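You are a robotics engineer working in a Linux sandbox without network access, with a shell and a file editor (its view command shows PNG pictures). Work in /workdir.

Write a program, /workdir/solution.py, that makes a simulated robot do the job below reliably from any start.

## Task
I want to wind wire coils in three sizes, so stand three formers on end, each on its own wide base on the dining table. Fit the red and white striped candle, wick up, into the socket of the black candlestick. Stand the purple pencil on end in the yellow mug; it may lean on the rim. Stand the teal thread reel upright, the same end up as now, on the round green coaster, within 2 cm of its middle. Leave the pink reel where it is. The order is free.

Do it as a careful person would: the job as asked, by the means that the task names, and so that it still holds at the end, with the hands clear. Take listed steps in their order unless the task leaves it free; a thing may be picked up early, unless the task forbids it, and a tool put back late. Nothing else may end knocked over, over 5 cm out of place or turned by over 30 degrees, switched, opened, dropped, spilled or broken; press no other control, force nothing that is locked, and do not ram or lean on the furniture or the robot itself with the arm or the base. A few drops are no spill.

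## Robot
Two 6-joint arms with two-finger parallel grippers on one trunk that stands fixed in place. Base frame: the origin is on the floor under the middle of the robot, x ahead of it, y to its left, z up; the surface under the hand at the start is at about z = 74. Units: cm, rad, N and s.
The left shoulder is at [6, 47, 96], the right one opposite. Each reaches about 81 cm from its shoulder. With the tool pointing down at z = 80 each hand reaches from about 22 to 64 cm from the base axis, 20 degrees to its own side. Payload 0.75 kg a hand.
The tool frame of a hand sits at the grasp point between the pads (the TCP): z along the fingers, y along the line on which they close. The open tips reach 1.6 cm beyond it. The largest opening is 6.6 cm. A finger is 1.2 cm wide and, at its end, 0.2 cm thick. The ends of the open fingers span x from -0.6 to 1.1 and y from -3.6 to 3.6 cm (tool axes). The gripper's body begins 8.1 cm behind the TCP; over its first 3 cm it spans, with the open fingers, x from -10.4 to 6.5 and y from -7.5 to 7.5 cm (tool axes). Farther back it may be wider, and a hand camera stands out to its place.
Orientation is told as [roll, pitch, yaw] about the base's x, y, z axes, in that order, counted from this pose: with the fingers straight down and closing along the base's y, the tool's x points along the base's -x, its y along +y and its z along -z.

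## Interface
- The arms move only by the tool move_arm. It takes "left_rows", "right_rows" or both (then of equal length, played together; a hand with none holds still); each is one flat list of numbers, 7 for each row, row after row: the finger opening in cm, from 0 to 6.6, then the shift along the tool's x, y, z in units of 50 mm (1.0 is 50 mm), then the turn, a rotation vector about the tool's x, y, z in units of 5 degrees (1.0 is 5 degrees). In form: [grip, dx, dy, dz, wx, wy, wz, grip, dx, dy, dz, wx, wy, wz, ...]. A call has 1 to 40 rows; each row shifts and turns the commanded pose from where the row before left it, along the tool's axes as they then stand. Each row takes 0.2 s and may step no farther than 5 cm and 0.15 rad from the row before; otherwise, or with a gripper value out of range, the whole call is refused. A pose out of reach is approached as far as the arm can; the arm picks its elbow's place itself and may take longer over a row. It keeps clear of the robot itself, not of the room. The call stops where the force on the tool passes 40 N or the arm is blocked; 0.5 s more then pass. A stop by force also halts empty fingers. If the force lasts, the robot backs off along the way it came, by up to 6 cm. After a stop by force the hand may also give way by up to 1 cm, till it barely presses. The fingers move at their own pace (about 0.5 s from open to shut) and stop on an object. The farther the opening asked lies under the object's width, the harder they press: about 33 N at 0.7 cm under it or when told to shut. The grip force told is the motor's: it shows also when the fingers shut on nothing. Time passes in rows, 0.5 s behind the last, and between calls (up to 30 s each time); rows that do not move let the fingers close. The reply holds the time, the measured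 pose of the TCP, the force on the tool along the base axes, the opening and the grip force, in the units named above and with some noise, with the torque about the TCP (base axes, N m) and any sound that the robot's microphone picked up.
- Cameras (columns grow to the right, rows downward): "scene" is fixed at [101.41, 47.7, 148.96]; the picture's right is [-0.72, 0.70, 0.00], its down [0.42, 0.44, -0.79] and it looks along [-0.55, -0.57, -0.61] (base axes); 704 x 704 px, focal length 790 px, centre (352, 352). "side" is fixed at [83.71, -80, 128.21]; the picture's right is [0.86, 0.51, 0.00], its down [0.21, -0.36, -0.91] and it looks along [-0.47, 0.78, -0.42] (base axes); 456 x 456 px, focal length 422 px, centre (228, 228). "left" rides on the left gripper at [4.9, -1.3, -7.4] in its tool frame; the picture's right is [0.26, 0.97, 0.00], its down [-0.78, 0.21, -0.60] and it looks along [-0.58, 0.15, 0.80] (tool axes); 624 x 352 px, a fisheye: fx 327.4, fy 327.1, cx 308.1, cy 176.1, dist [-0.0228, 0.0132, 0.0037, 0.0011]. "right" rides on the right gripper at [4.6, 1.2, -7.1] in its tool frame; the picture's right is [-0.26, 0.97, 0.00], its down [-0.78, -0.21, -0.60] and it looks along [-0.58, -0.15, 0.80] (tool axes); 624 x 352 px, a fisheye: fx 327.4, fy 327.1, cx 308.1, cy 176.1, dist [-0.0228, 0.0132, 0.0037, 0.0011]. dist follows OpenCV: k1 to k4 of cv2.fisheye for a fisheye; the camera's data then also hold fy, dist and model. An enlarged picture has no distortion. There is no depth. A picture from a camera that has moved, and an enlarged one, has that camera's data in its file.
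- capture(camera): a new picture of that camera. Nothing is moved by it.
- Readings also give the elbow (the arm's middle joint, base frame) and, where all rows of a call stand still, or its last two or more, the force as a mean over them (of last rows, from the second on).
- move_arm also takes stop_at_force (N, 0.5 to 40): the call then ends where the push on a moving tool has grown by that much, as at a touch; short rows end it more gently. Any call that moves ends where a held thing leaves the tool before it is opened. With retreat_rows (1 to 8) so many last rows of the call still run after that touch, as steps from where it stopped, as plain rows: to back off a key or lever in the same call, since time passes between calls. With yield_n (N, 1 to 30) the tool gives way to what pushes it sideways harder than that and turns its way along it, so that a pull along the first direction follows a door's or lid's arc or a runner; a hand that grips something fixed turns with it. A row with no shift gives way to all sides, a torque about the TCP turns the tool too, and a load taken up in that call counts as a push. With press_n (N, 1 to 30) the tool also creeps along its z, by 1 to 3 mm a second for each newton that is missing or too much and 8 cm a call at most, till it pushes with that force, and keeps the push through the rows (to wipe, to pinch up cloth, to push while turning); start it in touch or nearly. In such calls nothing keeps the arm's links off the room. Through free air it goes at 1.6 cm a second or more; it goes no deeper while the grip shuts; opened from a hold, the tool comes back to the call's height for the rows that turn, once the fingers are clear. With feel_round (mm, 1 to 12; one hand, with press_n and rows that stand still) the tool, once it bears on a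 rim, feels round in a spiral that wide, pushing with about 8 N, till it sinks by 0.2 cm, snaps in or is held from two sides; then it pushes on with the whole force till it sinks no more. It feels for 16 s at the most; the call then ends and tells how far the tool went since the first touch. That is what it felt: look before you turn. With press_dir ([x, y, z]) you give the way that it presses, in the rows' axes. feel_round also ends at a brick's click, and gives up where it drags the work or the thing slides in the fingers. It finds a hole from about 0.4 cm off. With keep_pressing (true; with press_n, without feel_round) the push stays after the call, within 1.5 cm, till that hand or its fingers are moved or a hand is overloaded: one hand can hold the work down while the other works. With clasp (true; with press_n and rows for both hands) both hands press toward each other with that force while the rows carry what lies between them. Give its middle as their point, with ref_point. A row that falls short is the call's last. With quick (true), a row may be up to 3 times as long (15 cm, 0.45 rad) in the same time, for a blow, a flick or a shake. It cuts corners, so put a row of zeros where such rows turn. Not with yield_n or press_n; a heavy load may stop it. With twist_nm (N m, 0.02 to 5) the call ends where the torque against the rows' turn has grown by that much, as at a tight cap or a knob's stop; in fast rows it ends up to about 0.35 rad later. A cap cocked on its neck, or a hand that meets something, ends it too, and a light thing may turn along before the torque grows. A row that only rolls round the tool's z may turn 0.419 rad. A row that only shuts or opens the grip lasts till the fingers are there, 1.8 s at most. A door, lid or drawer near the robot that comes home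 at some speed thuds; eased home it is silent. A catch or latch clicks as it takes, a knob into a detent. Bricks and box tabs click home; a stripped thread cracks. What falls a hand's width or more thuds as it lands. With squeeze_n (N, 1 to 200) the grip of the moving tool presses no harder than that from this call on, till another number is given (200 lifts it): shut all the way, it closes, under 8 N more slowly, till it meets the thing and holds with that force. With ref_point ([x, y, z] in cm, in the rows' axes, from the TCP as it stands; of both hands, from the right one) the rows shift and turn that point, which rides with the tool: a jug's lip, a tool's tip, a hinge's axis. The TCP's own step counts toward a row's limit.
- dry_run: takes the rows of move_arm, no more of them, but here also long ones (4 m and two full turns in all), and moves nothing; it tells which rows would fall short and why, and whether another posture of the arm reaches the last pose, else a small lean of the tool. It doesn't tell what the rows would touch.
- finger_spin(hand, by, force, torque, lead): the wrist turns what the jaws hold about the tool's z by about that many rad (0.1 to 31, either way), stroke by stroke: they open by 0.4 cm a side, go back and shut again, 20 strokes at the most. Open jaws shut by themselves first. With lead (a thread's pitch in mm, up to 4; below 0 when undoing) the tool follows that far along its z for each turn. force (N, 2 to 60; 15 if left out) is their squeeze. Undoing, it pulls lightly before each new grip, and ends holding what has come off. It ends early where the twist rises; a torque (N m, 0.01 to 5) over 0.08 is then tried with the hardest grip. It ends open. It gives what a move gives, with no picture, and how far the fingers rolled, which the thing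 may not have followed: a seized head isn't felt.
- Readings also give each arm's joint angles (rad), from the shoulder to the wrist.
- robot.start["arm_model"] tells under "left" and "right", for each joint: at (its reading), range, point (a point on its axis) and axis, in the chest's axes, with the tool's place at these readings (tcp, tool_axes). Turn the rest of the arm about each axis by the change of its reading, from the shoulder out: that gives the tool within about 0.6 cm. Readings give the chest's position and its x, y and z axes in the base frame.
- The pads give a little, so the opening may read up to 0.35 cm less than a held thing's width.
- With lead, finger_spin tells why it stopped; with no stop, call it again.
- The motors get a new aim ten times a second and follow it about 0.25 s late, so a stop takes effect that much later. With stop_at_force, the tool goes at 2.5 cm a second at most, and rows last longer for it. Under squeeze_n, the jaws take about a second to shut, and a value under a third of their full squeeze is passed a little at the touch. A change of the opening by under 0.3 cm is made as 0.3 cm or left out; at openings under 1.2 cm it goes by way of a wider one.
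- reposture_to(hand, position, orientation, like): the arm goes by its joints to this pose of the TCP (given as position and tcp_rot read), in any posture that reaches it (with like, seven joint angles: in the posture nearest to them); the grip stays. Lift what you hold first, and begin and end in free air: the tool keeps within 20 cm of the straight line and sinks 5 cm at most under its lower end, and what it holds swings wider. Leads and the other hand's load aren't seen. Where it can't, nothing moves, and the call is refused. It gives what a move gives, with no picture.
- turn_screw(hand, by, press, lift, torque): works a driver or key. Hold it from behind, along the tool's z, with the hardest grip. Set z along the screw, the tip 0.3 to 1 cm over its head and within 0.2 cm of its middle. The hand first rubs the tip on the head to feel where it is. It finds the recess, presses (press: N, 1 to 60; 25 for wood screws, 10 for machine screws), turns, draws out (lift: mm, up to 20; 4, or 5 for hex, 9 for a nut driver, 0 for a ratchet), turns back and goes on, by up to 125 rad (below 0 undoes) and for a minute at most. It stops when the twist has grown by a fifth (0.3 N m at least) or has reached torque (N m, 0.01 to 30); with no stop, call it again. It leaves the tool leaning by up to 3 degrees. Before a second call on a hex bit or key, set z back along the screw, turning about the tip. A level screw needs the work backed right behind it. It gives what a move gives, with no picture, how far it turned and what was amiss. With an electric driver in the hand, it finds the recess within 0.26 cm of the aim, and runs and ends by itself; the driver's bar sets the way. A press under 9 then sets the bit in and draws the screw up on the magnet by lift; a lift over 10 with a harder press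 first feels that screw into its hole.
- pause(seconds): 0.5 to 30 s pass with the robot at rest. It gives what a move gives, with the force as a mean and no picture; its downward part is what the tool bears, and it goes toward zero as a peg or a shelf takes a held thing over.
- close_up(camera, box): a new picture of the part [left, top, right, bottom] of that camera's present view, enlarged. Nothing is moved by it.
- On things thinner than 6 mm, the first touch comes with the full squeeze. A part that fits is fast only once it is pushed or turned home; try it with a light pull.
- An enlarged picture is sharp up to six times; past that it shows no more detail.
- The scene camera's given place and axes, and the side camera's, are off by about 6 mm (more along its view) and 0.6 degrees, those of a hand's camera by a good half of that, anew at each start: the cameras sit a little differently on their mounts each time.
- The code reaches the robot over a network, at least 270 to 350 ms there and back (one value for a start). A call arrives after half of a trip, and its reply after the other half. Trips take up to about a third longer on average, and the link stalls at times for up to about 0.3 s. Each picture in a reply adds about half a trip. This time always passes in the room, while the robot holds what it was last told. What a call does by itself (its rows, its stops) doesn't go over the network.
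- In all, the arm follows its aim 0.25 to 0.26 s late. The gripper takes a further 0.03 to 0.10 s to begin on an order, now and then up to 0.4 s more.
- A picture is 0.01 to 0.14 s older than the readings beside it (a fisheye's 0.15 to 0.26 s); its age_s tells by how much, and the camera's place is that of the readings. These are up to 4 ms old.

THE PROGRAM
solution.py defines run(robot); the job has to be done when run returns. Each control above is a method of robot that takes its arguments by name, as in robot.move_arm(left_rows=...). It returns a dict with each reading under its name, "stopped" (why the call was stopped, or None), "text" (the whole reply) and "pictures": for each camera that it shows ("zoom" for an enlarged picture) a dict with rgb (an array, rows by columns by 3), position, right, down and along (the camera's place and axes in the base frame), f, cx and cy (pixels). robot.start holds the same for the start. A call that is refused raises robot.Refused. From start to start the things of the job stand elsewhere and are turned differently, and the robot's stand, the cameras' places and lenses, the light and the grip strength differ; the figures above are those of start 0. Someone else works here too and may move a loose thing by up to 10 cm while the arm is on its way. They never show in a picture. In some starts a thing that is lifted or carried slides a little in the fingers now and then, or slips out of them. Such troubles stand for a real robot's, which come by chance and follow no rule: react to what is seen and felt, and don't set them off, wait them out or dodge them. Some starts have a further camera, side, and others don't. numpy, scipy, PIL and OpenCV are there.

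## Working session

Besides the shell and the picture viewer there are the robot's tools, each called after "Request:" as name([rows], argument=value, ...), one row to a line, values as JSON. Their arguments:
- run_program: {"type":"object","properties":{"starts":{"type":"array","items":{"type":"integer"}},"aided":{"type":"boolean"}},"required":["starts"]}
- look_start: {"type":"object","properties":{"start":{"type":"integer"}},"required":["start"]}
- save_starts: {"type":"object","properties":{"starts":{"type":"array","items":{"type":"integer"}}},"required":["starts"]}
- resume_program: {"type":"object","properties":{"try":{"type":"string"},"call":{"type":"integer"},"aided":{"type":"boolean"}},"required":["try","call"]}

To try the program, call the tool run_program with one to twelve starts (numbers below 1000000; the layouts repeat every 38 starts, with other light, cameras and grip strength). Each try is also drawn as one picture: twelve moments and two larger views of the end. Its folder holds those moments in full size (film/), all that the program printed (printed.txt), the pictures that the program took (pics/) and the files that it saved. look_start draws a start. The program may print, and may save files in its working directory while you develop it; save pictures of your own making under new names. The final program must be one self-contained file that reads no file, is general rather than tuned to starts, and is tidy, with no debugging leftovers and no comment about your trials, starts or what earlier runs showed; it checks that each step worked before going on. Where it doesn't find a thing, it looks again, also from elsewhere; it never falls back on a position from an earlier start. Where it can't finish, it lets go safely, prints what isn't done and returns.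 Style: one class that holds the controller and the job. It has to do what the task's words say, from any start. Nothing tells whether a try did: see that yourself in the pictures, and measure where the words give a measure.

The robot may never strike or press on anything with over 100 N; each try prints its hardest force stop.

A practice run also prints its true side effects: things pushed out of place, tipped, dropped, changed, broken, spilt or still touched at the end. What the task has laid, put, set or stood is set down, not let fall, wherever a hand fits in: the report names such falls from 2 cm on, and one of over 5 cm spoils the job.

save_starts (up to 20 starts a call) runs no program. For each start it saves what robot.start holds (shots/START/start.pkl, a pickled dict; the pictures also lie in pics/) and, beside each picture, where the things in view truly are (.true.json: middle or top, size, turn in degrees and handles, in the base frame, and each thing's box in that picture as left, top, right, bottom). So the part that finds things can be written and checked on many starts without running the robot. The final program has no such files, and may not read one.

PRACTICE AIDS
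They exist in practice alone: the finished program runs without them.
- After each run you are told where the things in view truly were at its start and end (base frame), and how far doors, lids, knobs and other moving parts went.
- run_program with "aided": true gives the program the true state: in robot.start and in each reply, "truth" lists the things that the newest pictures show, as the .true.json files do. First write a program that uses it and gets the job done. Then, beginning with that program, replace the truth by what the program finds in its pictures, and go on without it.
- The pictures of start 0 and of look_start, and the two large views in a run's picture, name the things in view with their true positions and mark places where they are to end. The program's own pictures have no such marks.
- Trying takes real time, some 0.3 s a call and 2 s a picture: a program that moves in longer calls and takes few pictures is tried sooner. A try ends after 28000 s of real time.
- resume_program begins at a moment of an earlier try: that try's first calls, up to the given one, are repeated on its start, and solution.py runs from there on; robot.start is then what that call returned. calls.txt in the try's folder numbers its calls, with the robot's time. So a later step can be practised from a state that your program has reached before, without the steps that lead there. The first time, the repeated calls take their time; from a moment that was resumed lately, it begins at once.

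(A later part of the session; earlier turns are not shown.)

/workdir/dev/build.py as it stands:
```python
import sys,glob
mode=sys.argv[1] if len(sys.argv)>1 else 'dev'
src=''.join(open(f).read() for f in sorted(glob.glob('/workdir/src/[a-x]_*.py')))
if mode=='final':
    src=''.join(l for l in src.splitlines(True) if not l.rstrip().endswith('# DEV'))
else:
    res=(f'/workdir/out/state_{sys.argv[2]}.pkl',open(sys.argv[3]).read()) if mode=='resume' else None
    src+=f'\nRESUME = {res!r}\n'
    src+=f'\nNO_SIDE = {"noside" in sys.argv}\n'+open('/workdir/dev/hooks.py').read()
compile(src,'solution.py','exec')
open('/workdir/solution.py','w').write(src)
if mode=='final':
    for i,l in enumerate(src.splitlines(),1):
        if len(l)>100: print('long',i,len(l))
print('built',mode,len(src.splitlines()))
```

```bash
cd /workdir && sed -n 70,110p src/c_geometry.py && cat src/d_vision.py
```

```text
    return thing_at(thing.name, placed(frames, thing.centre), turned(frames, thing.axis))


def along(thing, h):
    """The points at heights h on a thing's axis."""
    return thing.centre + np.multiply.outer(np.subtract(h, thing.shape.centre), thing.axis)


def rest_height(shape, upright):
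    """How high a thing's centre is when it stands or lies."""
    return shape.centre if upright else 0.97 * shape.radius


def fallen(thing, level):
    """A thing as it comes to rest on the table under it."""
    upright = thing.name not in RODS and thing.axis[2] > 0.7
    return thing_at(thing.name, np.r_[thing.centre[:2], level + rest_height(thing.shape, upright)],
                    UP if upright else heading(np.arctan2(thing.axis[1], thing.axis[0])))


def cylinder_gap(points, a, b, radius):
    """Distance of points from the cylinder between a and b; negative inside."""
    offset = points - (a + b) / 2
    h = np.abs((offset * unit(b - a)).sum(-1))
    side, end = np.sqrt(np.abs(length(offset) ** 2 - h * h)) - radius, h - length(b - a) / 2
    return np.where((side > 0) & (end > 0), np.hypot(side, end), np.maximum(side, end))


def climb(score, dimensions, stages, rng):
    """Search at random, from zero on and in ever smaller steps, for the highest score."""
    best = np.zeros((1, dimensions))
    for size, count in stages:
        steps = size * rng.normal(size=(count, dimensions))
        trials = np.vstack([best, best[rng.integers(len(best), size=count)] + steps])
        best = trials[np.argsort(-score(trials))[:1 + count // 40]]
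    return best[0]


# ---------------------------------------------------------------------------- pictures

def view_of(picture):
    """A picture with its camera, and with its colours balanced so that the table is white."""
    rgb = picture['rgb'].astype(np.float32) / 255
    axes = Rotation.from_matrix([picture['right'], picture['down'], picture['along']])
    view = Record(size=np.array(rgb.shape[1::-1]), eye=np.array(picture['position']),
                  axes=axes.as_matrix(), centre=np.array([picture['cx'], picture['cy']]) - 0.5,
                  f=np.array([picture['f'], picture.get('fy', picture['f'])]),
                  dist=picture['dist'] if picture.get('model') == 'fisheye' else None)
    table = sample(rgb, project(view, plane((25, 75), (-70, 70), 1, TABLE))).reshape(-1, 3)
    pale = table[(table.max(1) > 0.5) & (table.min(1) > 0.72 * table.max(1))]
    view.rgb = rgb / (np.median(pale, axis=0) if len(pale) > 20 else 0.9)
    view.hsv = cv2.cvtColor(cv2.GaussianBlur(view.rgb, (0, 0), 0.7), cv2.COLOR_RGB2HSV)
    view.dbg = []  # DEV
    return view


def corrected(view, move):
    """The view with its camera moved."""
    return Record(**vars(view) | dict(eye=placed(move, view.eye), axes=turned(move, view.axes)))


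def colour_mask(view, colour):
    (h0, h1), (s0, s1), (v0, v1) = COLOURS[colour]
    hue, saturation, value = cv2.split(view.hsv)
    mask = (((hue - h0) % 360 <= h1 - h0) & (saturation >= s0) & (saturation <= s1)
            & (value >= v0) & (value <= v1))
    if colour == 'yellow':
        # The glaze mirrors the table, but the rim is always yellower than what is around it.
        # The yellow ring on the green coaster is left out.
        around = cv2.GaussianBlur(np.dstack([saturation * value, colour_mask(view, 'green')]),
                                  (0, 0), max(4, view.f[0] / 150))
        mask &= (saturation * value > around[..., 0] + 0.02) & (around[..., 1] < 0.2)
    if colour == 'teal':
        # Teal shades into the green of the coaster.
        mask = mask * np.clip((hue - h0) / 35, 0, 1)
    return mask.astype(np.float32)


def project(view, points):
    local = (points - view.eye) @ view.axes.T
    plane = local[..., :2] / np.maximum(local[..., 2:], 1e-3)
    if view.dist is not None:
        angle = np.arctan(length(plane))[..., None]
        plane = unit(plane) * angle * np.polyval([*view.dist[::-1], 1], angle ** 2)
    return view.centre + view.f * plane


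def in_picture(view, pixels):
    return np.all((pixels >= 4) & (pixels <= view.size - 5), axis=-1)


def sample(image, pixels):
    """Image values at a two-dimensional array of pixels; zero outside the picture."""
    grid = np.clip(pixels, -9, 9999).astype(np.float32)
    return cv2.remap(image, grid[..., 0], grid[..., 1], cv2.INTER_LINEAR)


def first_hit(thing, eye, targets):
    """For rays from the eye through the targets (at 1): depth and segment of the first hit."""
    shape = thing.shape
    start, rays = eye - along(thing, 0), targets - eye
    h0, dh = start @ thing.axis, (rays @ thing.axis)[:, None]
    slope = np.diff(shape.r) / np.diff(shape.h)
    r0, dr = shape.r[:-1] + slope * (h0 - shape.h[:-1]), slope * dh
    a = (rays ** 2).sum(1)[:, None] - dh ** 2 - dr ** 2 + 1e-9
    b = (rays @ start)[:, None] - h0 * dh - r0 * dr
    square = b ** 2 - a * (start @ start - h0 ** 2 - r0 ** 2)
    depth = (np.multiply.outer([-1, 1], np.sqrt(np.abs(square))) - b) / a
    share = (h0 + depth * dh - shape.h[:-1]) / np.diff(shape.h)
    depth = np.where((square >= 0) & (share >= 0) & (share <= 1) & (depth > 0), depth, np.inf)
    return depth.min(axis=(0, 2)), depth.min(0).argmin(1)


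def shows_colour(thing, eye, targets):
    depth, segment = first_hit(thing, eye, targets)
    return np.isfinite(depth) & thing.shape.coloured[segment]


def behind_hand(hand, eye, points):
    """Which points a hand's body or fingers hide from the eye."""
    eye, points = (placed(np.linalg.inv(hand.tool), place) for place in (eye, points))
    rays, far = unit(points - eye), length(points - eye)[:, None]
    balls, fingers = BODY_BALLS[:, :3] - eye, -2.7 * UP - eye
    nearest = np.clip(rays @ balls.T, 4, far)[..., None] * rays[:, None]
    hidden = (length(nearest - balls) < BODY_BALLS[:, 3] - 0.5).any(1)
    near = length(np.cross(rays, fingers)) < 5.5 + hand.width / 2
    depths = np.clip((rays[near] @ fingers)[:, None] + np.arange(-6, 6, 0.2), 1, far[near] - 0.1)
    x, y, z = eye[:, None, None] + rays[near].T[..., None] * depths
    y = np.abs(y) - hand.width / 2
    x0, x1, y0, y1 = (np.interp(z, FINGER_SECTIONS[:, 0], edge, 0, 0)
                      for edge in FINGER_SECTIONS.T[1:])
    hidden[near] |= ((x0 < x) & (x < x1) & (y0 < y) & (y < y1)).any(1)
    return hidden


def in_sight(view, points, others):
    """Which points lie in the picture, behind neither the hands nor the other things."""
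    return np.all([in_picture(view, project(view, points)),
                   *(~behind_hand(hand, view.eye, points) for hand in view.hands),
                   *(first_hit(other, view.eye, points)[0] > 0.995 for other in others)], axis=0)


def outline(thing, eye, step):
    """Points that bound a thing's colour as seen from the eye, with their outward normals.

    The third result tells which of them lie on a flank rather than on a ring.
    """
    shape, to_eye = thing.shape, eye - along(thing, 0)
    side = unit(np.cross(thing.axis, to_eye))
    front = np.cross(side, thing.axis)
    points, tangents, flank = [], [], []
    for h, r in zip(shape.h, shape.r):
        angle = circle(int(2 * np.pi * r / step))[:, None]
        points.append(along(thing, h) + r * (np.cos(angle) * front + np.sin(angle) * side))
        tangents.append(np.cos(angle) * side - np.sin(angle) * front)
        flank += [False] * len(angle)
    for i, sign in product(np.flatnonzero(shape.coloured), (-1, 1)):
        dh, dr = shape.h[i + 1] - shape.h[i], shape.r[i + 1] - shape.r[i]
        cosine = (shape.r[i] + dr / dh * (to_eye @ thing.axis - shape.h[i])) / (to_eye @ front)
        if abs(cosine) < 1:
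            out = cosine * front + sign * np.sqrt(1 - cosine ** 2) * side
            line = unit(dh * thing.axis + dr * out)
            steps = np.arange(step / 2, np.hypot(dh, dr), step)[:, None]
            points.append(along(thing, shape.h[i]) + shape.r[i] * out + steps * line)
            tangents.append(np.tile(line, (len(steps), 1)))
            flank += [True] * len(steps)
    points = np.vstack(points)
    normals = unit(np.cross(np.vstack(tangents), points - eye))
    sense = (shows_colour(thing, eye, points - 0.003 * normals).astype(int)
             - shows_colour(thing, eye, points + 0.003 * normals))
    keep = sense != 0
    return points[keep], (normals * sense[:, None])[keep], np.array(flank)[keep]


def match_colour(view, mask, guess, shift, turn, others, rng):
    """Move the guess, by about shift and turn or by whole stripes, onto its colour."""
    shape, eye = guess.shape, view.eye
    sight = unit(guess.centre - eye)
    side = unit(np.cross(guess.axis, sight))
    scatter = 2 * (np.outer(np.arange(600), [0.7549, 0.5698]) % 1) - 1
    probes = (along(guess, np.linspace(2 * shape.centre - shape.length, shape.length, 600))
              + (1.2 * shape.radius + 0.3) * scatter @ [side, np.cross(sight, side)])
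    depth, segment = first_hit(guess, eye, probes)
    hit = np.isfinite(depth)
    probes[hit] = eye + (probes[hit] - eye) * depth[hit, None]
    inside = hit & shape.coloured[segment]
    around = ~inside * (1 + hit)
    shown = in_sight(view, probes, others)
    weight = np.where(shown, 1, 0.2)
    inside, around = (part * weight / max(part @ weight, 1) for part in (inside, around))
    bare = colour_mask(view, 'pale') * (1 - mask)
    pivot = probes[shown].mean(0) if shown.any() else guess.centre

    def moves(trials):
        turns = rotation(turn * trials[..., 3:])
        return frame(turns, pivot - turns @ pivot + shift * trials[..., :3])

    def cover(frames):
        pixels = project(view, placed(frames[:, None], probes))
        return sample(mask, pixels) @ (inside - around) - 0.3 * sample(bare, pixels) @ inside

    move = moves(climb(lambda trials: cover(moves(trials)) - 0.01 * length(trials) ** 2, 6,
                       [(0.6, 500), (0.25, 250), (0.1, 200), (0.04, 150)], rng))
    stripes = np.arange(-2, 3)
    slides = move @ shifted(np.eye(4), np.outer(STRIPE * stripes, guess.axis))
    return carried(slides[np.argmax(cover(slides) - 0.025 * np.abs(stripes))], guess)


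def find_edges(view, mask, pixels, normals, reach, sheen):
    """How far along each normal the thing ends, to a fraction of a pixel; nan if nowhere.

    An edge counts if the thing's colour shows within sheen pixels inside it and not outside.
    """
    offsets = np.arange(-reach - sheen - 2, reach + 5.1, 0.5)
    lines = pixels[:, None] + offsets[:, None] * normals[:, None]
    coloured = uniform_filter1d(sample(mask, lines), 4, axis=1)
    inner = maximum_filter1d(coloured, 2 * sheen + 1, axis=1, origin=sheen)
    colours = sample(view.rgb, lines)
    change = np.roll(colours, -2, axis=1) - np.roll(colours, 2, axis=1)
    strength = length(change) * inner * (1 - np.roll(coloured, -6, axis=1))
    score = np.where(np.abs(offsets) <= reach, strength * (1 - 0.4 * np.abs(offsets) / reach), -1)
    rows, coarse = np.arange(len(pixels))[:, None], score.argmax(1)[:, None]
    window = coarse + np.arange(-5, 6)
    slope = (np.diff(colours[rows, window], axis=1) * unit(change[rows, coarse])).sum(2)
    weight = np.maximum(slope - 0.4 * slope.max(1, keepdims=True), 0) + 1e-9
    edge = (weight * (offsets[window][:, 1:] - 0.25)).sum(1) / weight.sum(1)
    clear = strength[rows, coarse][:, 0] > 0.07
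    return np.where(clear & in_picture(view, pixels + edge[:, None] * normals), edge, np.nan)


def measure(view, guess, shift, turn, others, rng):
    """Fit a thing's outline near a guess that is good to about shift and turn.

    Gives a sighting: the fitted thing, the information on its centre and axis, and the share
    of its outline that the picture supports. Gives None where the thing does not show.
    """
    shape, eye = guess.shape, view.eye
    mask = colour_mask(view, shape.colour)
    thing = matched = match_colour(view, mask, guess, shift, turn, others, rng)
    pixel = length(thing.centre - eye) / view.f[0]
    noise = np.hypot(0.35 * pixel, 0.008 + 0.005 * shape.radius)
    # Blur and facets make rings and flanks look a little larger or smaller than they are.
    swell = np.hypot(0.4 * pixel, [0.01, 0.02])
    prior = np.r_[np.full(3, 1 / shift), np.full(3, 1 / turn), 1 / swell] ** 2
    for reach in (0.4, 0.25, 0.12, 0.06, 0.06):
        points, normals, flank = outline(thing, eye, max(1.5 * pixel, 0.07))
        shown = in_sight(view, points, others)
        if shown.sum() < 15:
            return None
        points, normals, flank = points[shown], normals[shown], flank[shown]
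        pixels = project(view, points)
        stretch = (project(view, points + 0.01 * normals) - pixels) / 0.01
        gaps = find_edges(view, mask, pixels, unit(stretch), int(reach / pixel) + 3,
                          int(min(0.3 * shape.radius, 0.5) / pixel) + 3) / length(stretch)
        found, gaps = np.isfinite(gaps), np.nan_to_num(gaps)
        h = (points - thing.centre) @ thing.axis[:, None]
        spokes = points - thing.centre - h * thing.axis
        jacobian = np.column_stack([normals, h * normals - normals @ thing.axis[:, None] * spokes,
                                    ~flank, flank])
        rigid = 1e4 * np.r_[0, 0, 0, thing.axis, 0, 0]
        pull = np.r_[matched.centre - thing.centre, guess.axis - thing.axis, 0, 0]
        step = np.zeros(8)
        for tolerance in np.geomspace(max(reach / 2, noise), max(reach / 8, noise), 4):
            misfit = np.abs(gaps - jacobian @ step)
            weights = found / (1 + (misfit / (2 * tolerance)) ** 2) ** 2 / (3 * noise) ** 2
            normal = jacobian.T @ (weights[:, None] * jacobian)
            step = np.linalg.solve(normal + np.diag(prior) + np.outer(rigid, rigid),
                                   jacobian.T @ (weights * gaps) + prior * pull)
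        thing = thing_at(thing.name, thing.centre + step[:3], thing.axis + step[3:6])
    agree = found & (misfit < 2.5 * noise)
    if agree.mean() < 0.33 or agree.sum() < max(12, 0.12 * len(shown)):
        return None
    information = normal[:6, :6] - normal[:6, 6:] @ np.linalg.solve(
        normal[6:, 6:] + np.diag(prior[6:]), normal[6:, :6])
    view.__dict__.setdefault('dbg', []).append((pixels, agree, found))  # DEV
    return Record(thing=thing, information=information, support=agree.mean(), shown=shown.mean())


def facing(view, rod):
    """Area of cream that speaks for a rod's ends lying this way round rather than the other."""
    shape = rod.shape
    side = unit(np.cross(rod.axis, rod.centre - view.eye))
    probes = (along(rod, np.arange(-3, shape.length + 3, 0.1))[:, None]
              + np.arange(-shape.radius, shape.radius, 0.1)[:, None] * side)
    cream = sample(colour_mask(view, 'cream'), project(view, probes)).ravel()
    this, other = (np.isfinite(first_hit(way, view.eye, probes.reshape(-1, 3))[0])
                   for way in (rod, thing_at(rod.name, rod.centre, -rod.axis)))
    return 0.01 * (cream[this].sum() - cream[other].sum())


@cache
def top_views(name):
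    """The axes that a thing can have on the table, and a matching filter for each."""
    count = 36 if name in RODS else 6
    axes = heading(circle(2 * count)[:count]) if name in RODS or 'reel' in name else [UP]
    half = CELL * (45 if name == 'candle' else 27)
    probes = plane((-half, half + CELL / 2), (-half, half + CELL / 2), CELL, 0)
    filters = []
    for axis in axes:
        thing = thing_at(name, np.zeros(3), axis)
        inside = shows_colour(thing, 999 * UP + 1, probes.reshape(-1, 3))
        inside = inside.reshape(probes.shape[:2]).astype(np.float32)
        around = cv2.dilate(inside, np.ones((7, 7))) - inside
        filters.append(inside / inside.sum() - around / around.sum())
    return axes, filters


def guesses_on_table(view, name, level):
    """Poses on the table at which the thing's colour shows in its shape, the likeliest first."""
    shape, (axes, filters) = SHAPES[name], top_views(name)
    height = 0.6 if name == 'candlestick' else rest_height(shape, name not in RODS)
    grid = plane((5, 100), (-115, 115), CELL, level + height)
    plan = sample(colour_mask(view, shape.colour), project(view, grid))
    matches = np.array([cv2.filter2D(plan, -1, one) for one in filters])
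    best = matches.max(0)
    for _ in range(4):
        row, column = np.unravel_index(best.argmax(), best.shape)
        if best[row, column] < 0.2:
            return
        lying = axes[matches[:, row, column].argmax()]
        for axis in [UP, lying] if 'reel' in name else [lying]:
            rise = rest_height(shape, axis[2] > 0.7) - height
            yield thing_at(name, grid[row, column] + rise * UP, axis)
        best[length(grid - grid[row, column]) < 5] = 0


def find_fingers(view, rng):
    """How far a hand's camera sits from its given place, from a view (in tool axes) of the
    open fingers. Gives a list of that shift, empty where they do not stand out."""
    points, normals = [], []
    for side, edge in product((1, -1), (0, 1, 3)):
        a, b = FINGER[edge:edge + 2] * [1, side, 1]
        points.append(np.linspace(a, b, 14)[1:-1])
        normals.append(side * unit(np.cross(b - a, points[-1] - view.eye)))
    points, normals = np.vstack(points), np.vstack(normals)
    light = np.clip(cv2.GaussianBlur(view.rgb.max(2), (0, 0), 1), 0.3, 0.7) / 0.4

    def contrast(shifts):
        seen = points - shifts[:, None]
        return np.mean([sample(light, project(view, seen + reach * normals))
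                        - sample(light, project(view, seen - reach * normals))
                        for reach in (0.03, 0.1, 0.3)], axis=(0, 2))

    shift = climb(contrast, 3, [(0.4, 900), (0.2, 400), (0.1, 300), (0.04, 200), (0.015, 200)], rng)
    return [shift] if contrast(shift[None])[0] > 0.6 else []
```

```bash
cd /workdir/dev && export OMP_NUM_THREADS=1 && python build.py dev && python replay.py 012_start20 34 cur | tail -3; cat hooks.py; python build.py final; python -m pyflakes ../solution.py; grep -n "DEV\|truth\|open(" ../solution.py
```

```text
built dev 1615
[ 33   119s]   reach right [ 22.46 -13.11  79.18] err [-1.2   0.22  0.29] deg [-0.22 -0.02 -0.22] F [2.7, 2.1, 5.1] w 5.0
[ 34   121s]   reach right [ 21.79 -13.11  78.19] err [-0.7   0.28  0.08] deg [-0.04 -0.17 -0.01] F [2.2, 0.6, 5.1] w 5.0
calls 35 robot time 121.2 real 15 cpu 15 MB 253


# ================================================================ development hooks
import pickle as _pk, time as _tm, traceback as _tb
np.set_printoptions(precision=2, suppress=True, linewidth=220)
_T0 = _tm.time()
import builtins as _bi, io as _io
_LOG = _io.StringIO()
_ECHO = [False]


def print(*a, **k):
    _bi.print(*a, file=_LOG)
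    if _ECHO[0] or str(a[0]).startswith(('Trouble', 'Not in', 'All three', 'calls', '>')):
        _bi.print(' '.join(map(str, a))[:220 if _ECHO[0] else 170])


class Recorder:
    def __init__(s, robot):
        s._r, s.Refused, s.log, s.n, s.t = robot, robot.Refused, [], 0, 0.0
        s.start = dict(robot.start)
        s.start['pictures'] = {k: v for k, v in robot.start['pictures'].items() if not (NO_SIDE and k == 'side')}
        s.truth = s.start.get('truth')
        s.log.append(('start', {}, s._thin(s.start)))

    def _thin(s, r):
        r = dict(r)
        r['pictures'] = {k: {a: b for a, b in v.items() if a != 'rgb'} for k, v in r.get('pictures', {}).items()}
        return r

    def __getattr__(s, name):
        def call(**k):
            s.n += 1
            try:
                r = getattr(s._r, name)(**k)
            except s.Refused as e:
                s.log.append((name, k, e))
                raise
            s.log.append((name, k, s._thin(r)))
            s.t = r.get('time', s.t)
            s.truth = r.get('truth') or s.truth
            s.last = r
            for key in r:
                if 'sound' in key.lower() or 'heard' in key.lower():
                    print('   SOUND', key, r[key])
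            return r
        return call


_depth = [0]


def _say(job, *a):
    print(f'[{job.robot.n:3d} {job.robot.t:5.0f}s]' + ' ' * _depth[0], *a, flush=True)


def _wrap(name, before=None, after=None):
    f = getattr(Job, name, None)
    if f is None:
        return

    def g(self, *a, **k):
        if before:
            before(self, *a, **k)
        _depth[0] += 1
        try:
            r = f(self, *a, **k)
        finally:
            _depth[0] -= 1
        if after:
            try:
                after(self, r, *a, **k)
            except Exception:
                _tb.print_exc()
        return r
    setattr(Job, name, g)


for _n in ('step', 'pick', 'place', 'release', 'put_aside', 'survey', 'lower'):
    _wrap(_n, lambda self, *a, _n=_n, **k: _say(self, _n.upper(), *[x for x in a if isinstance(x, str)]))


def _tracked(self, r, shots, names, *a, **k):
    for sh in shots:
        _say(self, 'saw', sh.camera, ' '.join(f'{s.stay.name[:2]}{s.stay.name[-1]}:{s.support:.2f}/{s.shown:.1f}/m{s.misfit:.1f}' for s in sh.sightings if s.stay.name in names))


def _state(self, r, *a, **k):
    for n, st in self.stays.items():
        t = self.thing(n)
        _say(self, f'  {n:12s} mid {along(t, t.shape.length / 2)} axis {t.axis.round(3).tolist()} hand {st.hand} facing {st.facing:.1f}' + (' MISSING' if n in self.missing else ''))
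    _say(self, '  level', self.level.round(2))


def _errors(self, r, *a, **k):
    for n, e in self.errors.items():
        _say(self, '  err', n, np.where(np.asarray(e.spread) < 0.1, np.degrees(e.x), e.x))
    _say(self, '  mounts', {h: (np.median(m, 0), np.ptp(m, axis=0)) for h, m in self.mounts.items() if m})


def _reached(self, r, hand, tool, *a, **k):
    now = self.arm(hand).tool
    _say(self, 'reach', hand, tool[:3, 3], 'err', (now - tool)[:3, 3], 'deg', Rotation.from_matrix(now[:3, :3] @ tool[:3, :3].T).as_rotvec(degrees=True), 'F', self.robot.last.get(hand + '_ft_force'), 'w', self.width[hand])


def _watched(self, r, name, *a, **k):
    t, h, job = self.thing(name), self.thing(JOBS[name].holder), JOBS[name]
    ends = along(t, [0, t.shape.length])
    _say(self, 'watched: end-floor', ends[ends[:, 2].argmin()] - along(h, job.floor), 'axis', t.axis.round(3).tolist(), 'load', self.stays[name].x.round(3).tolist())


MOVES = []
_wrap('follow', lambda self, hand, path, *a, **k: MOVES.append(dict(n=self.robot.n, hand=hand, path=path, a=a, k=k, load=getattr(self.load(hand), 'name', None))),
      lambda self, r, hand, *a, **k: MOVES[-1].update(q=self.joints[hand], **{n: np.array(v) for n, v in vars(self.drives[hand]).items()}))
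_wrap('track', None, _tracked)
_wrap('search', lambda self, shots, name, *a, **k: _say(self, 'search', name))
_wrap('survey', None, _state)
_wrap('reach', None, _reached)
_wrap('watch', None, _watched)
_wrap('grip', None, lambda self, r, hand, o, *a, **k: _say(self, 'grip', hand, o, '->', self.width[hand]))
_wrap('travel', None, lambda self, r, hand, goal, *a, **k: _say(self, 'travel', hand, goal, 'err mrad', ((self.joints[hand] - goal) * 1000).round(0), 'tcp', self.arm(hand).tool[:3, 3]))
_wrap('begin_stay', lambda self, t, shift, turn, hand=None, *a, **k: _say(self, 'stay', t.name, t.centre, t.axis, shift, hand) if not hand else None)


def run(robot):
    global JOB
    rec = Recorder(robot)
    _ECHO[0] = type(robot).__name__ == 'Fake'
    try:
        if RESUME:
            JOB = Job.__new__(Job)
            JOB.__dict__.update(_pk.load(open(RESUME[0], 'rb')), robot=rec)
            globals()['self'] = JOB
            exec(RESUME[1], globals())
        else:
            JOB = Job(rec)
            JOB.run()
        _errors(JOB, None)
    except Exception:
        _tb.print_exc(file=__import__('sys').stdout)
    finally:
        print('calls', rec.n, 'robot time', rec.t, 'real', round(_tm.time() - _T0), 'cpu', round(_tm.process_time()), 'MB', __import__('resource').getrusage(0).ru_maxrss // 1024)
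        if type(robot).__name__ != 'Fake':
            open('log.txt', 'w').write(_LOG.getvalue())
            _pk.dump(MOVES, open('moves.pkl', 'wb'))
            _pk.dump([(a, b, c if isinstance(c, dict) else str(c)) for a, b, c in rec.log], open('log.pkl', 'wb'))
built final 1462
python3.13: No module named pyflakes
```

Request:
run_program(starts=[1076,1079,1064,1066,1067,1069,1070,1072,1073,1074,1075,1077])

```text
start 1076: the program ran to its end; ended at 331 s after 145 calls; force stops 0; side effects: none; picture: runs/017_start1076/film.png
truly, at the start (base frame, cm): striped candle middle [43.4, 15.1, 74.3], turned 6.0 degrees; left candlestick socket top [54.7, 13.7, 92.4], turned 6.0 degrees; coloured pencil middle [37.0, -13.7, 73.6], turned 170.0 degrees; mug top [57.6, -21.8, 73.6], turned -133.0 degrees; thread reel middle [30.6, 2.7, 75.5], turned 140.0 degrees; coaster middle [59.1, -9.3, 73.5], turned -81.0 degrees; thread reel middle [31.8, 11.3, 75.5], turned 6.0 degrees; candlestick middle [54.7, 13.7, 84.3], turned 6.0 degrees
truly, at the end (base frame, cm): striped candle middle [54.8, 13.8, 110.4], turned -10.0 degrees; left candlestick socket top [54.7, 13.7, 92.4], turned 6.0 degrees; coloured pencil middle [57.2, -19.9, 80.4], turned 84.0 degrees; mug top [57.6, -21.8, 73.6], turned -133.0 degrees; thread reel middle [58.9, -8.5, 76.1], turned -5.0 degrees; coaster middle [59.1, -9.3, 73.5], turned -81.0 degrees; thread reel middle [31.8, 11.3, 75.5], turned 6.0 degrees
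All three stand in place.

start 1079: the program ran to its end; ended at 906 s after 442 calls; force stops 0; side effects: none; picture: runs/017_start1079/film.png
truly, at the start (base frame, cm): striped candle middle [49.1, 18.9, 74.1], turned 1.0 degrees; left candlestick socket top [60.2, 16.6, 92.2], turned 1.0 degrees; coloured pencil middle [40.9, -14.5, 73.4], turned -127.0 degrees; mug top [72.5, -24.4, 73.4], turned -132.0 degrees; thread reel middle [31.3, -8.4, 75.3], turned -90.0 degrees; coaster middle [59.7, 4.9, 73.3], turned -168.0 degrees; thread reel middle [37.2, 16.3, 75.3], turned 1.0 degrees
truly, at the end (base frame, cm): striped candle middle [60.2, 16.6, 110.2], turned 120.0 degrees; left candlestick socket top [60.2, 16.6, 92.2], turned 1.0 degrees; coloured pencil middle [74.3, -23.9, 80.3], turned -6.0 degrees; mug top [72.5, -24.4, 73.4], turned -132.0 degrees; thread reel middle [60.6, -7.2, 75.3], turned -95.0 degrees; coaster middle [59.7, 4.9, 73.3], turned -168.0 degrees; thread reel middle [37.2, 16.3, 75.3], turned 1.0 degrees
Not in place: teal reel.

start 1064: the program ran to its end; ended at 338 s after 144 calls; force stops 0; side effects: none; picture: runs/017_start1064/film.png
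truly, at the start (base frame, cm): striped candle middle [46.3, 9.5, 75.1], turned -4.0 degrees; left candlestick socket top [57.2, 6.2, 93.2], turned -4.0 degrees; coloured pencil middle [32.1, -15.8, 74.4], turned -11.0 degrees; mug top [68.1, -32.4, 74.4], turned 162.0 degrees; thread reel middle [29.4, 2.9, 76.3], turned 156.0 degrees; coaster middle [62.8, -9.9, 74.3], turned 56.0 degrees; thread reel middle [34.3, 7.9, 76.3], turned -4.0 degrees; candlestick middle [57.2, 6.2, 85.1], turned -4.0 degrees
truly, at the end (base frame, cm): striped candle middle [57.2, 6.2, 111.2], turned 10.0 degrees; left candlestick socket top [57.2, 6.2, 93.2], turned -4.0 degrees; coloured pencil middle [69.1, -31.2, 81.1], turned -134.0 degrees; mug top [68.1, -32.4, 74.4], turned 162.0 degrees; thread reel middle [63.1, -9.7, 76.9], turned 75.0 degrees; coaster middle [62.8, -9.9, 74.3], turned 56.0 degrees; thread reel middle [34.3, 7.9, 76.3], turned -4.0 degrees
All three stand in place.

start 1066: the program ran to its end; ended at 394 s after 165 calls; force stops 0; side effects: none; picture: runs/017_start1066/film.png
truly, at the start (base frame, cm): striped candle middle [48.0, 19.1, 75.1], turned 2.0 degrees; left candlestick socket top [59.3, 17.1, 93.2], turned 2.0 degrees; coloured pencil middle [39.7, -17.4, 74.4], turned -157.0 degrees; thread reel middle [31.6, 3.7, 76.3], turned -125.0 degrees; coaster middle [60.2, 4.7, 74.3], turned 65.0 degrees; thread reel middle [36.3, 16.1, 76.3], turned 2.0 degrees
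truly, at the end (base frame, cm): striped candle middle [59.2, 17.1, 111.3], turned 10.0 degrees; left candlestick socket top [59.3, 17.1, 93.2], turned 2.0 degrees; coloured pencil middle [59.1, -20.6, 81.1], turned -13.0 degrees; mug top [57.6, -20.0, 74.4], turned 29.0 degrees; thread reel middle [60.3, 4.5, 76.9], turned 14.0 degrees; coaster middle [60.2, 4.7, 74.3], turned 65.0 degrees; thread reel middle [36.3, 16.1, 76.3], turned 2.0 degrees
Trouble: the pencil is not as it was.
All three stand in place.

start 1067: the program ran to its end; ended at 342 s after 148 calls; force stops 0; side effects: none; picture: runs/017_start1067/film.png
truly, at the start (base frame, cm): striped candle middle [43.1, 7.2, 75.4], turned -7.0 degrees; left candlestick socket top [53.9, 3.5, 93.6], turned -7.0 degrees; coloured pencil middle [23.1, -17.5, 74.7], turned 150.0 degrees; thread reel middle [35.6, -4.5, 76.6], turned -118.0 degrees; coaster middle [64.1, -14.4, 74.7], turned -54.0 degrees; mug middle [51.1, -34.1, 79.0], turned -34.0 degrees
truly, at the end (base frame, cm): striped candle middle [53.8, 3.4, 111.6], turned -6.0 degrees; left candlestick socket top [53.9, 3.5, 93.6], turned -7.0 degrees; coloured pencil middle [51.1, -34.2, 81.4], turned 147.0 degrees; thread reel middle [64.2, -14.5, 77.2], turned -123.0 degrees; coaster middle [64.1, -14.4, 74.7], turned -54.0 degrees; thread reel middle [31.1, 6.1, 76.6], turned -7.0 degrees; mug middle [51.1, -34.1, 79.0], turned -34.0 degrees
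All three stand in place.

start 1069: the program ran to its end; ended at 363 s after 151 calls; force stops 0; side effects: none; picture: runs/017_start1069/film.png
truly, at the start (base frame, cm): striped candle middle [40.5, 21.9, 74.6], turned 1.0 degrees; left candlestick socket top [51.6, 19.5, 92.7], turned 1.0 degrees; coloured pencil middle [24.4, -11.3, 73.9], turned -40.0 degrees; mug top [68.1, -14.2, 73.9], turned -159.0 degrees; thread reel middle [37.2, -0.2, 75.8], turned 31.0 degrees; coaster middle [53.9, 5.8, 73.8], turned 44.0 degrees; thread reel middle [28.6, 19.2, 75.8], turned 1.0 degrees; candlestick middle [51.6, 19.5, 84.6], turned 1.0 degrees
truly, at the end (base frame, cm): striped candle middle [51.6, 19.6, 110.7], turned -15.0 degrees; left candlestick socket top [51.6, 19.5, 92.7], turned 1.0 degrees; coloured pencil middle [69.7, -13.3, 80.6], turned 1.0 degrees; mug top [68.1, -14.2, 73.9], turned -159.0 degrees; thread reel middle [53.9, 5.8, 76.4], turned 82.0 degrees; coaster middle [53.9, 5.8, 73.8], turned 44.0 degrees; thread reel middle [28.6, 19.2, 75.8], turned 1.0 degrees
All three stand in place.

start 1070: the program ran to its end; ended at 367 s after 149 calls; force stops 0; side effects: none; picture: runs/017_start1070/film.png
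truly, at the start (base frame, cm): striped candle middle [44.4, 21.2, 74.3], turned -3.0 degrees; left candlestick socket top [55.4, 18.1, 92.4], turned -3.0 degrees; coloured pencil middle [24.7, -12.3, 73.6], turned -74.0 degrees; mug top [64.3, -20.2, 73.6], turned -80.0 degrees; thread reel middle [37.4, 5.0, 75.5], turned 82.0 degrees; coaster middle [58.7, -4.4, 73.5], turned -122.0 degrees; thread reel middle [32.4, 19.4, 75.5], turned -3.0 degrees; candlestick middle [55.4, 18.1, 84.3], turned -3.0 degrees
truly, at the end (base frame, cm): striped candle middle [55.4, 18.1, 110.4], turned -10.0 degrees; left candlestick socket top [55.4, 18.1, 92.4], turned -3.0 degrees; coloured pencil middle [66.0, -19.4, 80.4], turned 3.0 degrees; mug top [64.3, -20.2, 73.6], turned -80.0 degrees; thread reel middle [58.7, -4.5, 76.1], turned 87.0 degrees; coaster middle [58.7, -4.4, 73.5], turned -122.0 degrees; thread reel middle [32.4, 19.4, 75.5], turned -3.0 degrees
All three stand in place.

start 1072: the program ran to its end; ended at 333 s after 146 calls; force stops 0; side effects: none; picture: runs/017_start1072/film.png
truly, at the start (base frame, cm): striped candle middle [44.6, 13.0, 75.2], turned -7.0 degrees; left candlestick socket top [55.4, 9.2, 93.4], turned -7.0 degrees; coloured pencil middle [42.1, -27.2, 74.5], turned 61.0 degrees; mug top [58.6, -20.0, 74.6], turned -169.0 degrees; thread reel middle [39.0, 2.9, 76.4], turned -61.0 degrees; coaster middle [55.8, -3.4, 74.5], turned -83.0 degrees; thread reel middle [32.6, 11.9, 76.4], turned -7.0 degrees; candlestick middle [55.4, 9.2, 85.3], turned -7.0 degrees
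truly, at the end (base frame, cm): striped candle middle [55.4, 9.2, 111.4], turned 109.0 degrees; left candlestick socket top [55.4, 9.2, 93.4], turned -7.0 degrees; coloured pencil middle [58.4, -18.4, 81.4], turned -100.0 degrees; mug top [58.6, -20.0, 74.6], turned -169.0 degrees; thread reel middle [55.7, -3.4, 77.0], turned -51.0 degrees; coaster middle [55.8, -3.4, 74.5], turned -83.0 degrees; thread reel middle [32.6, 11.9, 76.4], turned -7.0 degrees
All three stand in place.

start 1073: the program ran to its end; ended at 382 s after 162 calls; force stops 0; side effects: none; picture: runs/017_start1073/film.png
truly, at the start (base frame, cm): striped candle middle [38.8, 24.3, 74.6], turned 5.0 degrees; left candlestick socket top [50.1, 22.8, 92.7], turned 5.0 degrees; coloured pencil middle [38.1, -16.4, 73.9], turned -80.0 degrees; mug top [55.0, -5.1, 73.9], turned 38.0 degrees; thread reel middle [30.0, 7.3, 75.8], turned 58.0 degrees; coaster middle [61.3, 11.1, 73.8], turned 170.0 degrees; thread reel middle [27.2, 20.7, 75.8], turned 5.0 degrees; candlestick middle [50.1, 22.8, 84.6], turned 5.0 degrees; mug middle [56.3, -4.1, 78.2], turned 38.0 degrees
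truly, at the end (base frame, cm): striped candle middle [50.1, 22.8, 110.8], turned 9.0 degrees; left candlestick socket top [50.1, 22.8, 92.8], turned 5.0 degrees; coloured pencil middle [56.7, -5.6, 80.7], turned -3.0 degrees; mug top [55.0, -5.1, 73.9], turned 38.0 degrees; thread reel middle [61.4, 10.8, 76.4], turned 166.0 degrees; coaster middle [61.3, 11.1, 73.9], turned 170.0 degrees; thread reel middle [27.2, 20.7, 75.8], turned 5.0 degrees; candlestick middle [50.1, 22.8, 84.6], turned 5.0 degrees
Trouble: the pencil is not as it was.
All three stand in place.

start 1074: the program ran to its end; ended at 323 s after 144 calls; force stops 0; side effects: none; picture: runs/017_start1074/film.png
truly, at the start (base frame, cm): striped candle middle [40.5, 17.7, 76.0], turned -4.0 degrees; left candlestick socket top [51.5, 14.5, 94.2], turned -4.0 degrees; coloured pencil middle [36.2, -6.0, 75.3], turned -21.0 degrees; mug top [52.2, -19.9, 75.4], turned -163.0 degrees; thread reel middle [28.0, 9.8, 77.2], turned 24.0 degrees; coaster middle [52.7, -2.8, 75.3], turned 63.0 degrees; thread reel middle [28.5, 16.0, 77.2], turned -4.0 degrees; candlestick middle [51.5, 14.5, 86.1], turned -4.0 degrees; mug middle [50.6, -20.4, 79.6], turned -163.0 degrees
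truly, at the end (base frame, cm): striped candle middle [51.5, 14.5, 112.2], turned 131.0 degrees; left candlestick socket top [51.5, 14.5, 94.2], turned -4.0 degrees; coloured pencil middle [51.5, -18.3, 82.1], turned -87.0 degrees; mug top [52.2, -19.9, 75.4], turned -163.0 degrees; thread reel middle [52.7, -2.9, 77.8], turned -82.0 degrees; coaster middle [52.7, -2.8, 75.3], turned 63.0 degrees; thread reel middle [28.5, 16.0, 77.2], turned -4.0 degrees
All three stand in place.

start 1075: the program ran to its end; ended at 379 s after 151 calls; force stops 0; side effects: none; picture: runs/017_start1075/film.png
truly, at the start (base frame, cm): striped candle middle [55.1, -34.4, 75.8], turned -44.0 degrees; left candlestick socket top [61.5, -43.9, 94.0], turned -44.0 degrees; coloured pencil middle [24.2, -66.6, 75.1], turned 69.0 degrees; mug top [33.2, -72.9, 75.2], turned 52.0 degrees; thread reel middle [33.0, -28.7, 77.0], turned -167.0 degrees; coaster middle [50.9, -67.0, 75.1], turned 17.0 degrees; thread reel middle [44.8, -28.0, 77.0], turned -44.0 degrees; candlestick middle [61.5, -43.9, 85.9], turned -44.0 degrees
truly, at the end (base frame, cm): striped candle middle [61.4, -44.0, 112.0], turned 42.0 degrees; left candlestick socket top [61.5, -43.9, 94.0], turned -44.0 degrees; coloured pencil middle [34.3, -71.6, 81.9], turned 29.0 degrees; mug top [33.2, -72.9, 75.2], turned 52.0 degrees; thread reel middle [51.1, -67.0, 77.6], turned 143.0 degrees; coaster middle [50.9, -67.0, 75.1], turned 17.0 degrees; thread reel middle [44.8, -28.0, 77.0], turned -44.0 degrees
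All three stand in place.

start 1077: the program ran to its end; ended at 382 s after 166 calls; force stops 0; side effects: none; picture: runs/017_start1077/film.png
truly, at the start (base frame, cm): striped candle middle [41.1, 18.2, 75.5], turned -6.0 degrees; left candlestick socket top [51.9, 14.5, 93.7], turned -6.0 degrees; coloured pencil middle [22.6, -21.7, 74.8], turned -153.0 degrees; mug top [62.0, -10.7, 74.9], turned -82.0 degrees; thread reel middle [31.1, -1.2, 76.7], turned -19.0 degrees; coaster middle [55.4, 2.4, 74.8], turned 177.0 degrees; thread reel middle [29.0, 16.9, 76.7], turned -6.0 degrees; candlestick middle [51.9, 14.5, 85.6], turned -6.0 degrees
truly, at the end (base frame, cm): striped candle middle [51.9, 14.6, 111.7], turned 98.0 degrees; left candlestick socket top [51.9, 14.5, 93.7], turned -6.0 degrees; coloured pencil middle [63.7, -10.6, 81.6], turned 174.0 degrees; mug top [62.0, -10.7, 74.9], turned -82.0 degrees; thread reel middle [55.5, 2.2, 77.3], turned 81.0 degrees; coaster middle [55.4, 2.4, 74.8], turned 177.0 degrees; thread reel middle [29.0, 16.9, 76.7], turned -6.0 degrees
Trouble: the pencil is not as it was.
All three stand in place.
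```

View /workdir/runs/017_start1079/film.png

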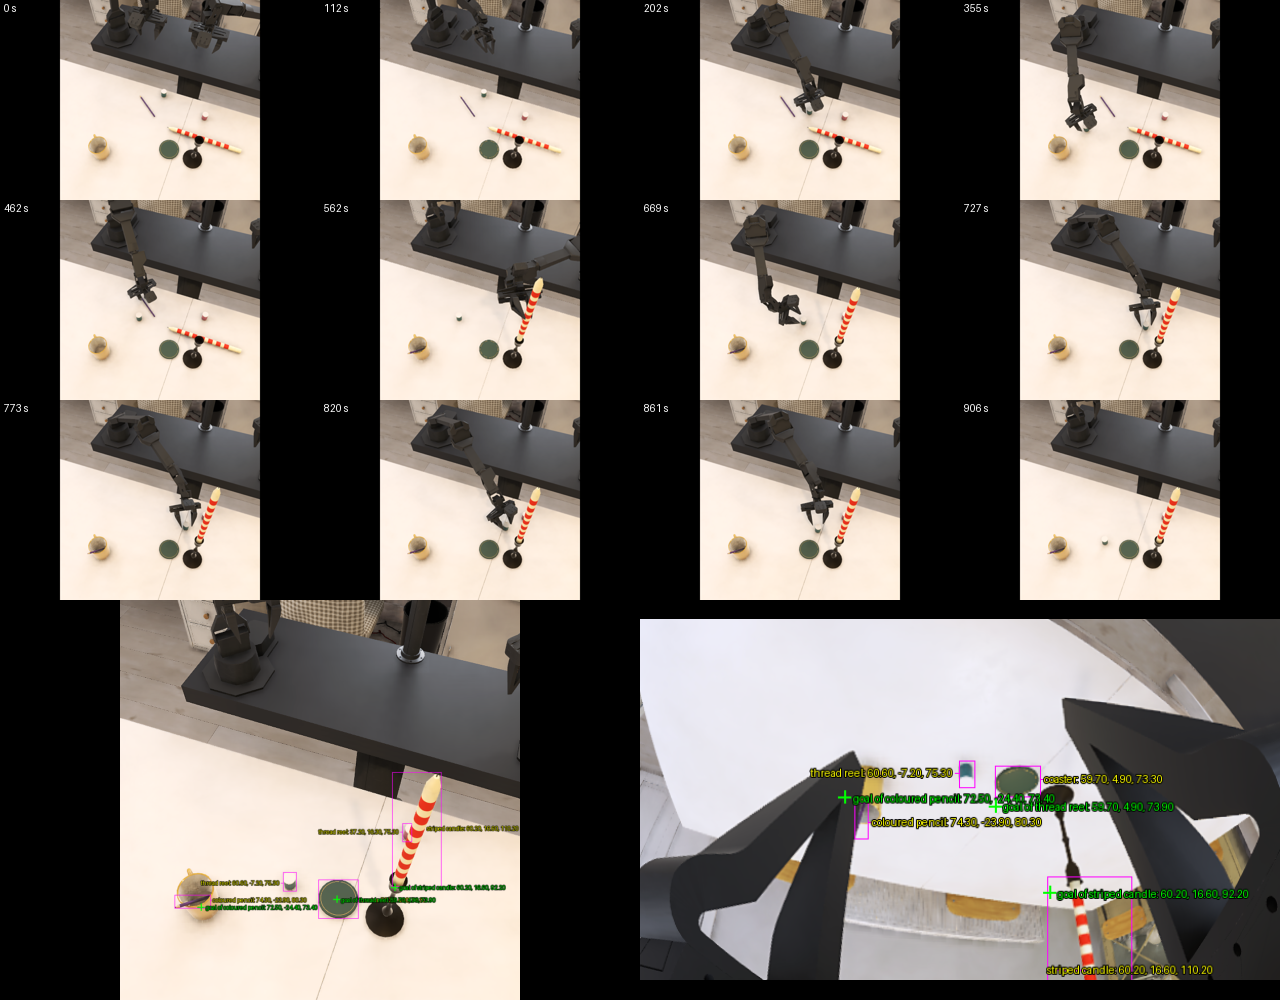

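```bash
cd /workdir && cp solution.py out/final_017.py && cd dev && python build.py dev && cat replay.py lg.sh
```

```text
built dev 1615
# replay a recorded try: its own solution.py (default) or the present src, up to a call number
import sys,glob,pickle,json,numpy as np,os
from PIL import Image
class End(BaseException): pass
class Fake:
    replay=True
    class Refused(Exception): pass
    def __init__(s,run,stop=None):
        s.dir=f'/workdir/runs/{run}'; s.L=pickle.load(open(s.dir+'/log.pkl','rb')); s.i=0; s.stop=stop
        s.files=iter(sorted((f for f in glob.glob(s.dir+'/pics/*.png') if '/000_' not in f),key=lambda f:int(os.path.basename(f).split('_')[0]))); s.start=s.get(0)
    def get(s,i):
        r=s.L[i][2]
        if isinstance(r,str): raise s.Refused(r)
        r=dict(r); r['pictures']={k:dict(v,rgb=np.array(Image.open(next(s.files) if i else f'{s.dir}/pics/000_{k}.png'))) for k,v in r['pictures'].items()}
        return r
    def __getattr__(s,name):
        def call(**k):
            s.i+=1
            if s.i>=len(s.L) or (s.stop and s.i>s.stop): raise End()
            if s.L[s.i][0]!=name or s.L[s.i][1].get('camera')!=k.get('camera'): print('DIVERGED at',s.i,name,k.get('camera'),s.L[s.i][0]); raise End()
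            return s.get(s.i)
        return call
def replay(run,stop=None,current=False,quiet=True,patch=None):
    import io,contextlib
    if current:
        src=''.join(open(f).read() for f in sorted(glob.glob('/workdir/src/[a-x]_*.py')))+'\nNO_SIDE=False\nRESUME=None\n'+open('/workdir/dev/hooks.py').read()
    else: src=open(f'/workdir/runs/{run}/solution.py').read()
    fn=f'/workdir/out/rep_{os.getpid()}.py'; open(fn,'w').write(src)
    G={}; exec(compile(src,fn,'exec'),G)
    G['ALL']=[]; f=G['Job'].shot
    def shot(self,*a,**k):
        r=f(self,*a,**k); r.n=self.robot.n; G['ALL'].append(r); return r
    G['Job'].shot=shot
    if patch: patch(G)
    G['FAKE']=Fake(run,stop)
    with contextlib.redirect_stdout(io.StringIO()) if quiet else contextlib.nullcontext():
        try: G['run'](G['FAKE'])
        except End: pass
    os.remove(fn)
    return G
if __name__=='__main__':
    replay(sys.argv[1],int(sys.argv[2]) if len(sys.argv)>2 and sys.argv[2].isdigit() else None,'cur' in sys.argv,False)
#!/bin/bash
# lg.sh RUN FROM_PATTERN NLINES
f=/workdir/runs/$1/log.txt; [ -f $f ] || f=/workdir/runs/$1/printed.txt
grep -v -E " err (scene|side|left|right)| mid \[|level|mounts" $f | sed -E 's/np.float64\(//g; s/(\.[0-9]{3})[0-9]+\)?/\1/g; s/namespace//; s/  +/ /g' | awk -v p="$2" '$0~p{f=1} f' | head -${3:-60} | cut -c1-190
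```

Request:
run_program(starts=[1079,1003], aided=true)

```text
start 1079: the program ran to its end; ended at 646 s after 314 calls; force stops 0; side effects: none; picture: runs/018_start1079/film.png
truly, at the start (base frame, cm): striped candle middle [49.1, 18.9, 74.1], turned 1.0 degrees; left candlestick socket top [60.2, 16.6, 92.2], turned 1.0 degrees; coloured pencil middle [40.9, -14.5, 73.4], turned -127.0 degrees; mug top [72.5, -24.4, 73.4], turned -132.0 degrees; thread reel middle [31.3, -8.4, 75.3], turned -90.0 degrees; coaster middle [59.7, 4.9, 73.3], turned -168.0 degrees; thread reel middle [37.2, 16.3, 75.3], turned 1.0 degrees
truly, at the end (base frame, cm): striped candle middle [60.2, 16.5, 110.2], turned 120.0 degrees; left candlestick socket top [60.2, 16.6, 92.2], turned 1.0 degrees; coloured pencil middle [74.3, -23.9, 80.2], turned -5.0 degrees; mug top [72.5, -24.4, 73.4], turned -132.0 degrees; thread reel middle [59.8, 4.8, 75.9], turned -25.0 degrees; coaster middle [59.7, 4.9, 73.3], turned -168.0 degrees; thread reel middle [37.2, 16.3, 75.3], turned 1.0 degrees
All three stand in place.
calls 314 robot time 645.6 real 1396 cpu 117 MB 191

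start 1003: the program ran to its end; ended at 342 s after 148 calls; force stops 0; side effects: none; picture: runs/018_start1003/film.png
truly, at the start (base frame, cm): striped candle middle [49.1, 18.9, 74.1], turned 1.0 degrees; left candlestick socket top [60.2, 16.6, 92.2], turned 1.0 degrees; coloured pencil middle [40.9, -14.5, 73.4], turned -127.0 degrees; mug top [72.5, -24.3, 73.4], turned -132.0 degrees; thread reel middle [31.3, -8.4, 75.3], turned -90.0 degrees; coaster middle [59.7, 4.9, 73.3], turned -168.0 degrees; thread reel middle [37.2, 16.3, 75.3], turned 1.0 degrees
truly, at the end (base frame, cm): striped candle middle [60.2, 16.6, 110.2], turned 10.0 degrees; left candlestick socket top [60.2, 16.6, 92.2], turned 1.0 degrees; coloured pencil middle [74.1, -24.4, 80.1], turned -1.0 degrees; mug top [72.5, -24.3, 73.4], turned -132.0 degrees; thread reel middle [59.8, 4.8, 75.9], turned 10.0 degrees; coaster middle [59.7, 4.9, 73.3], turned -168.0 degrees; thread reel middle [37.2, 16.3, 75.3], turned 1.0 degrees
All three stand in place.
calls 148 robot time 341.8 real 734 cpu 45 MB 192
```

```bash
cd /workdir/dev && export OMP_NUM_THREADS=1 && python build.py final && grep -E "PICK|PLACE|PUT_ASIDE|grip|err (left|right)|level" ../runs/018_start1079/log.txt | cut -c1-200 | head -70
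```

```text
built final 1462
[  2     0s]   level 73.1
[ 29   116s]  PICK teal reel
[ 46   152s]   grip right 0 -> 2.86
[ 48   157s]  PLACE teal reel
[ 48   157s]   PUT_ASIDE teal reel
[ 53   169s]     grip right 5.0 -> 5.04
[ 57   172s]   level 73.12
[ 57   172s]  PICK teal reel
[ 73   201s]   grip right 0 -> 2.86
[ 75   206s]  PLACE teal reel
[ 75   206s]   PUT_ASIDE teal reel
[ 80   219s]     grip right 5.0 -> 5.04
[ 84   222s]   level 73.12
[ 84   222s]  PICK teal reel
[100   250s]   grip right 0 -> 2.86
[102   255s]  PLACE teal reel
[102   255s]   PUT_ASIDE teal reel
[107   268s]     grip right 5.0 -> 5.04
[111   271s]   level 73.12
[111   271s]  PICK teal reel
[127   299s]   grip right 0 -> 2.86
[129   304s]  PLACE teal reel
[129   304s]   PUT_ASIDE teal reel
[134   318s]     grip right 5.0 -> 5.04
[138   321s]   level 73.12
[138   321s]  PICK teal reel
[154   350s]   grip right 0 -> 2.86
[156   355s]  PLACE teal reel
[156   355s]   PUT_ASIDE teal reel
[161   371s]     grip right 5.0 -> 5.04
[165   374s]   level 73.13
[165   374s]  PICK teal reel
[181   401s]   grip right 0 -> 2.86
[183   406s]  PLACE teal reel
[183   406s]   PUT_ASIDE teal reel
[188   418s]     grip right 5.0 -> 5.04
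[192   421s]   level 73.13
[192   421s]  PICK pencil
[208   448s]   grip right 0 -> 0.59
[210   453s]  PLACE pencil
[224   479s]    grip right 3.949805383424759 -> 3.99
[228   482s]   level 73.13
[228   482s]  PICK candle
[245   518s]   grip left 0 -> 1.97
[247   523s]  PLACE candle
[267   563s]    grip left 5.654 -> 5.67
[271   565s]   level 73.16
[274   565s]   level 73.17
[274   565s]  PICK teal reel
[291   603s]   grip left 0 -> 2.83
[293   608s]  PLACE teal reel
[306   631s]    grip left 5.0 -> 5.04
[310   634s]   level 73.16
[313   634s]   level 73.16
[314   646s]   err left [ 0.22 -0.15  0.34 -0.56 -1.89  1.67 -0.76  0.    0.14  0.36 -0.07 -0.1   0.19 -0.06 -0.03]
[314   646s]   err right [ 1.44  0.07 -0.53 -4.35 -1.92  4.54 -1.22  0.21 -0.13  0.35  0.06 -0.15 -0.08 -0.05  0.07]
```

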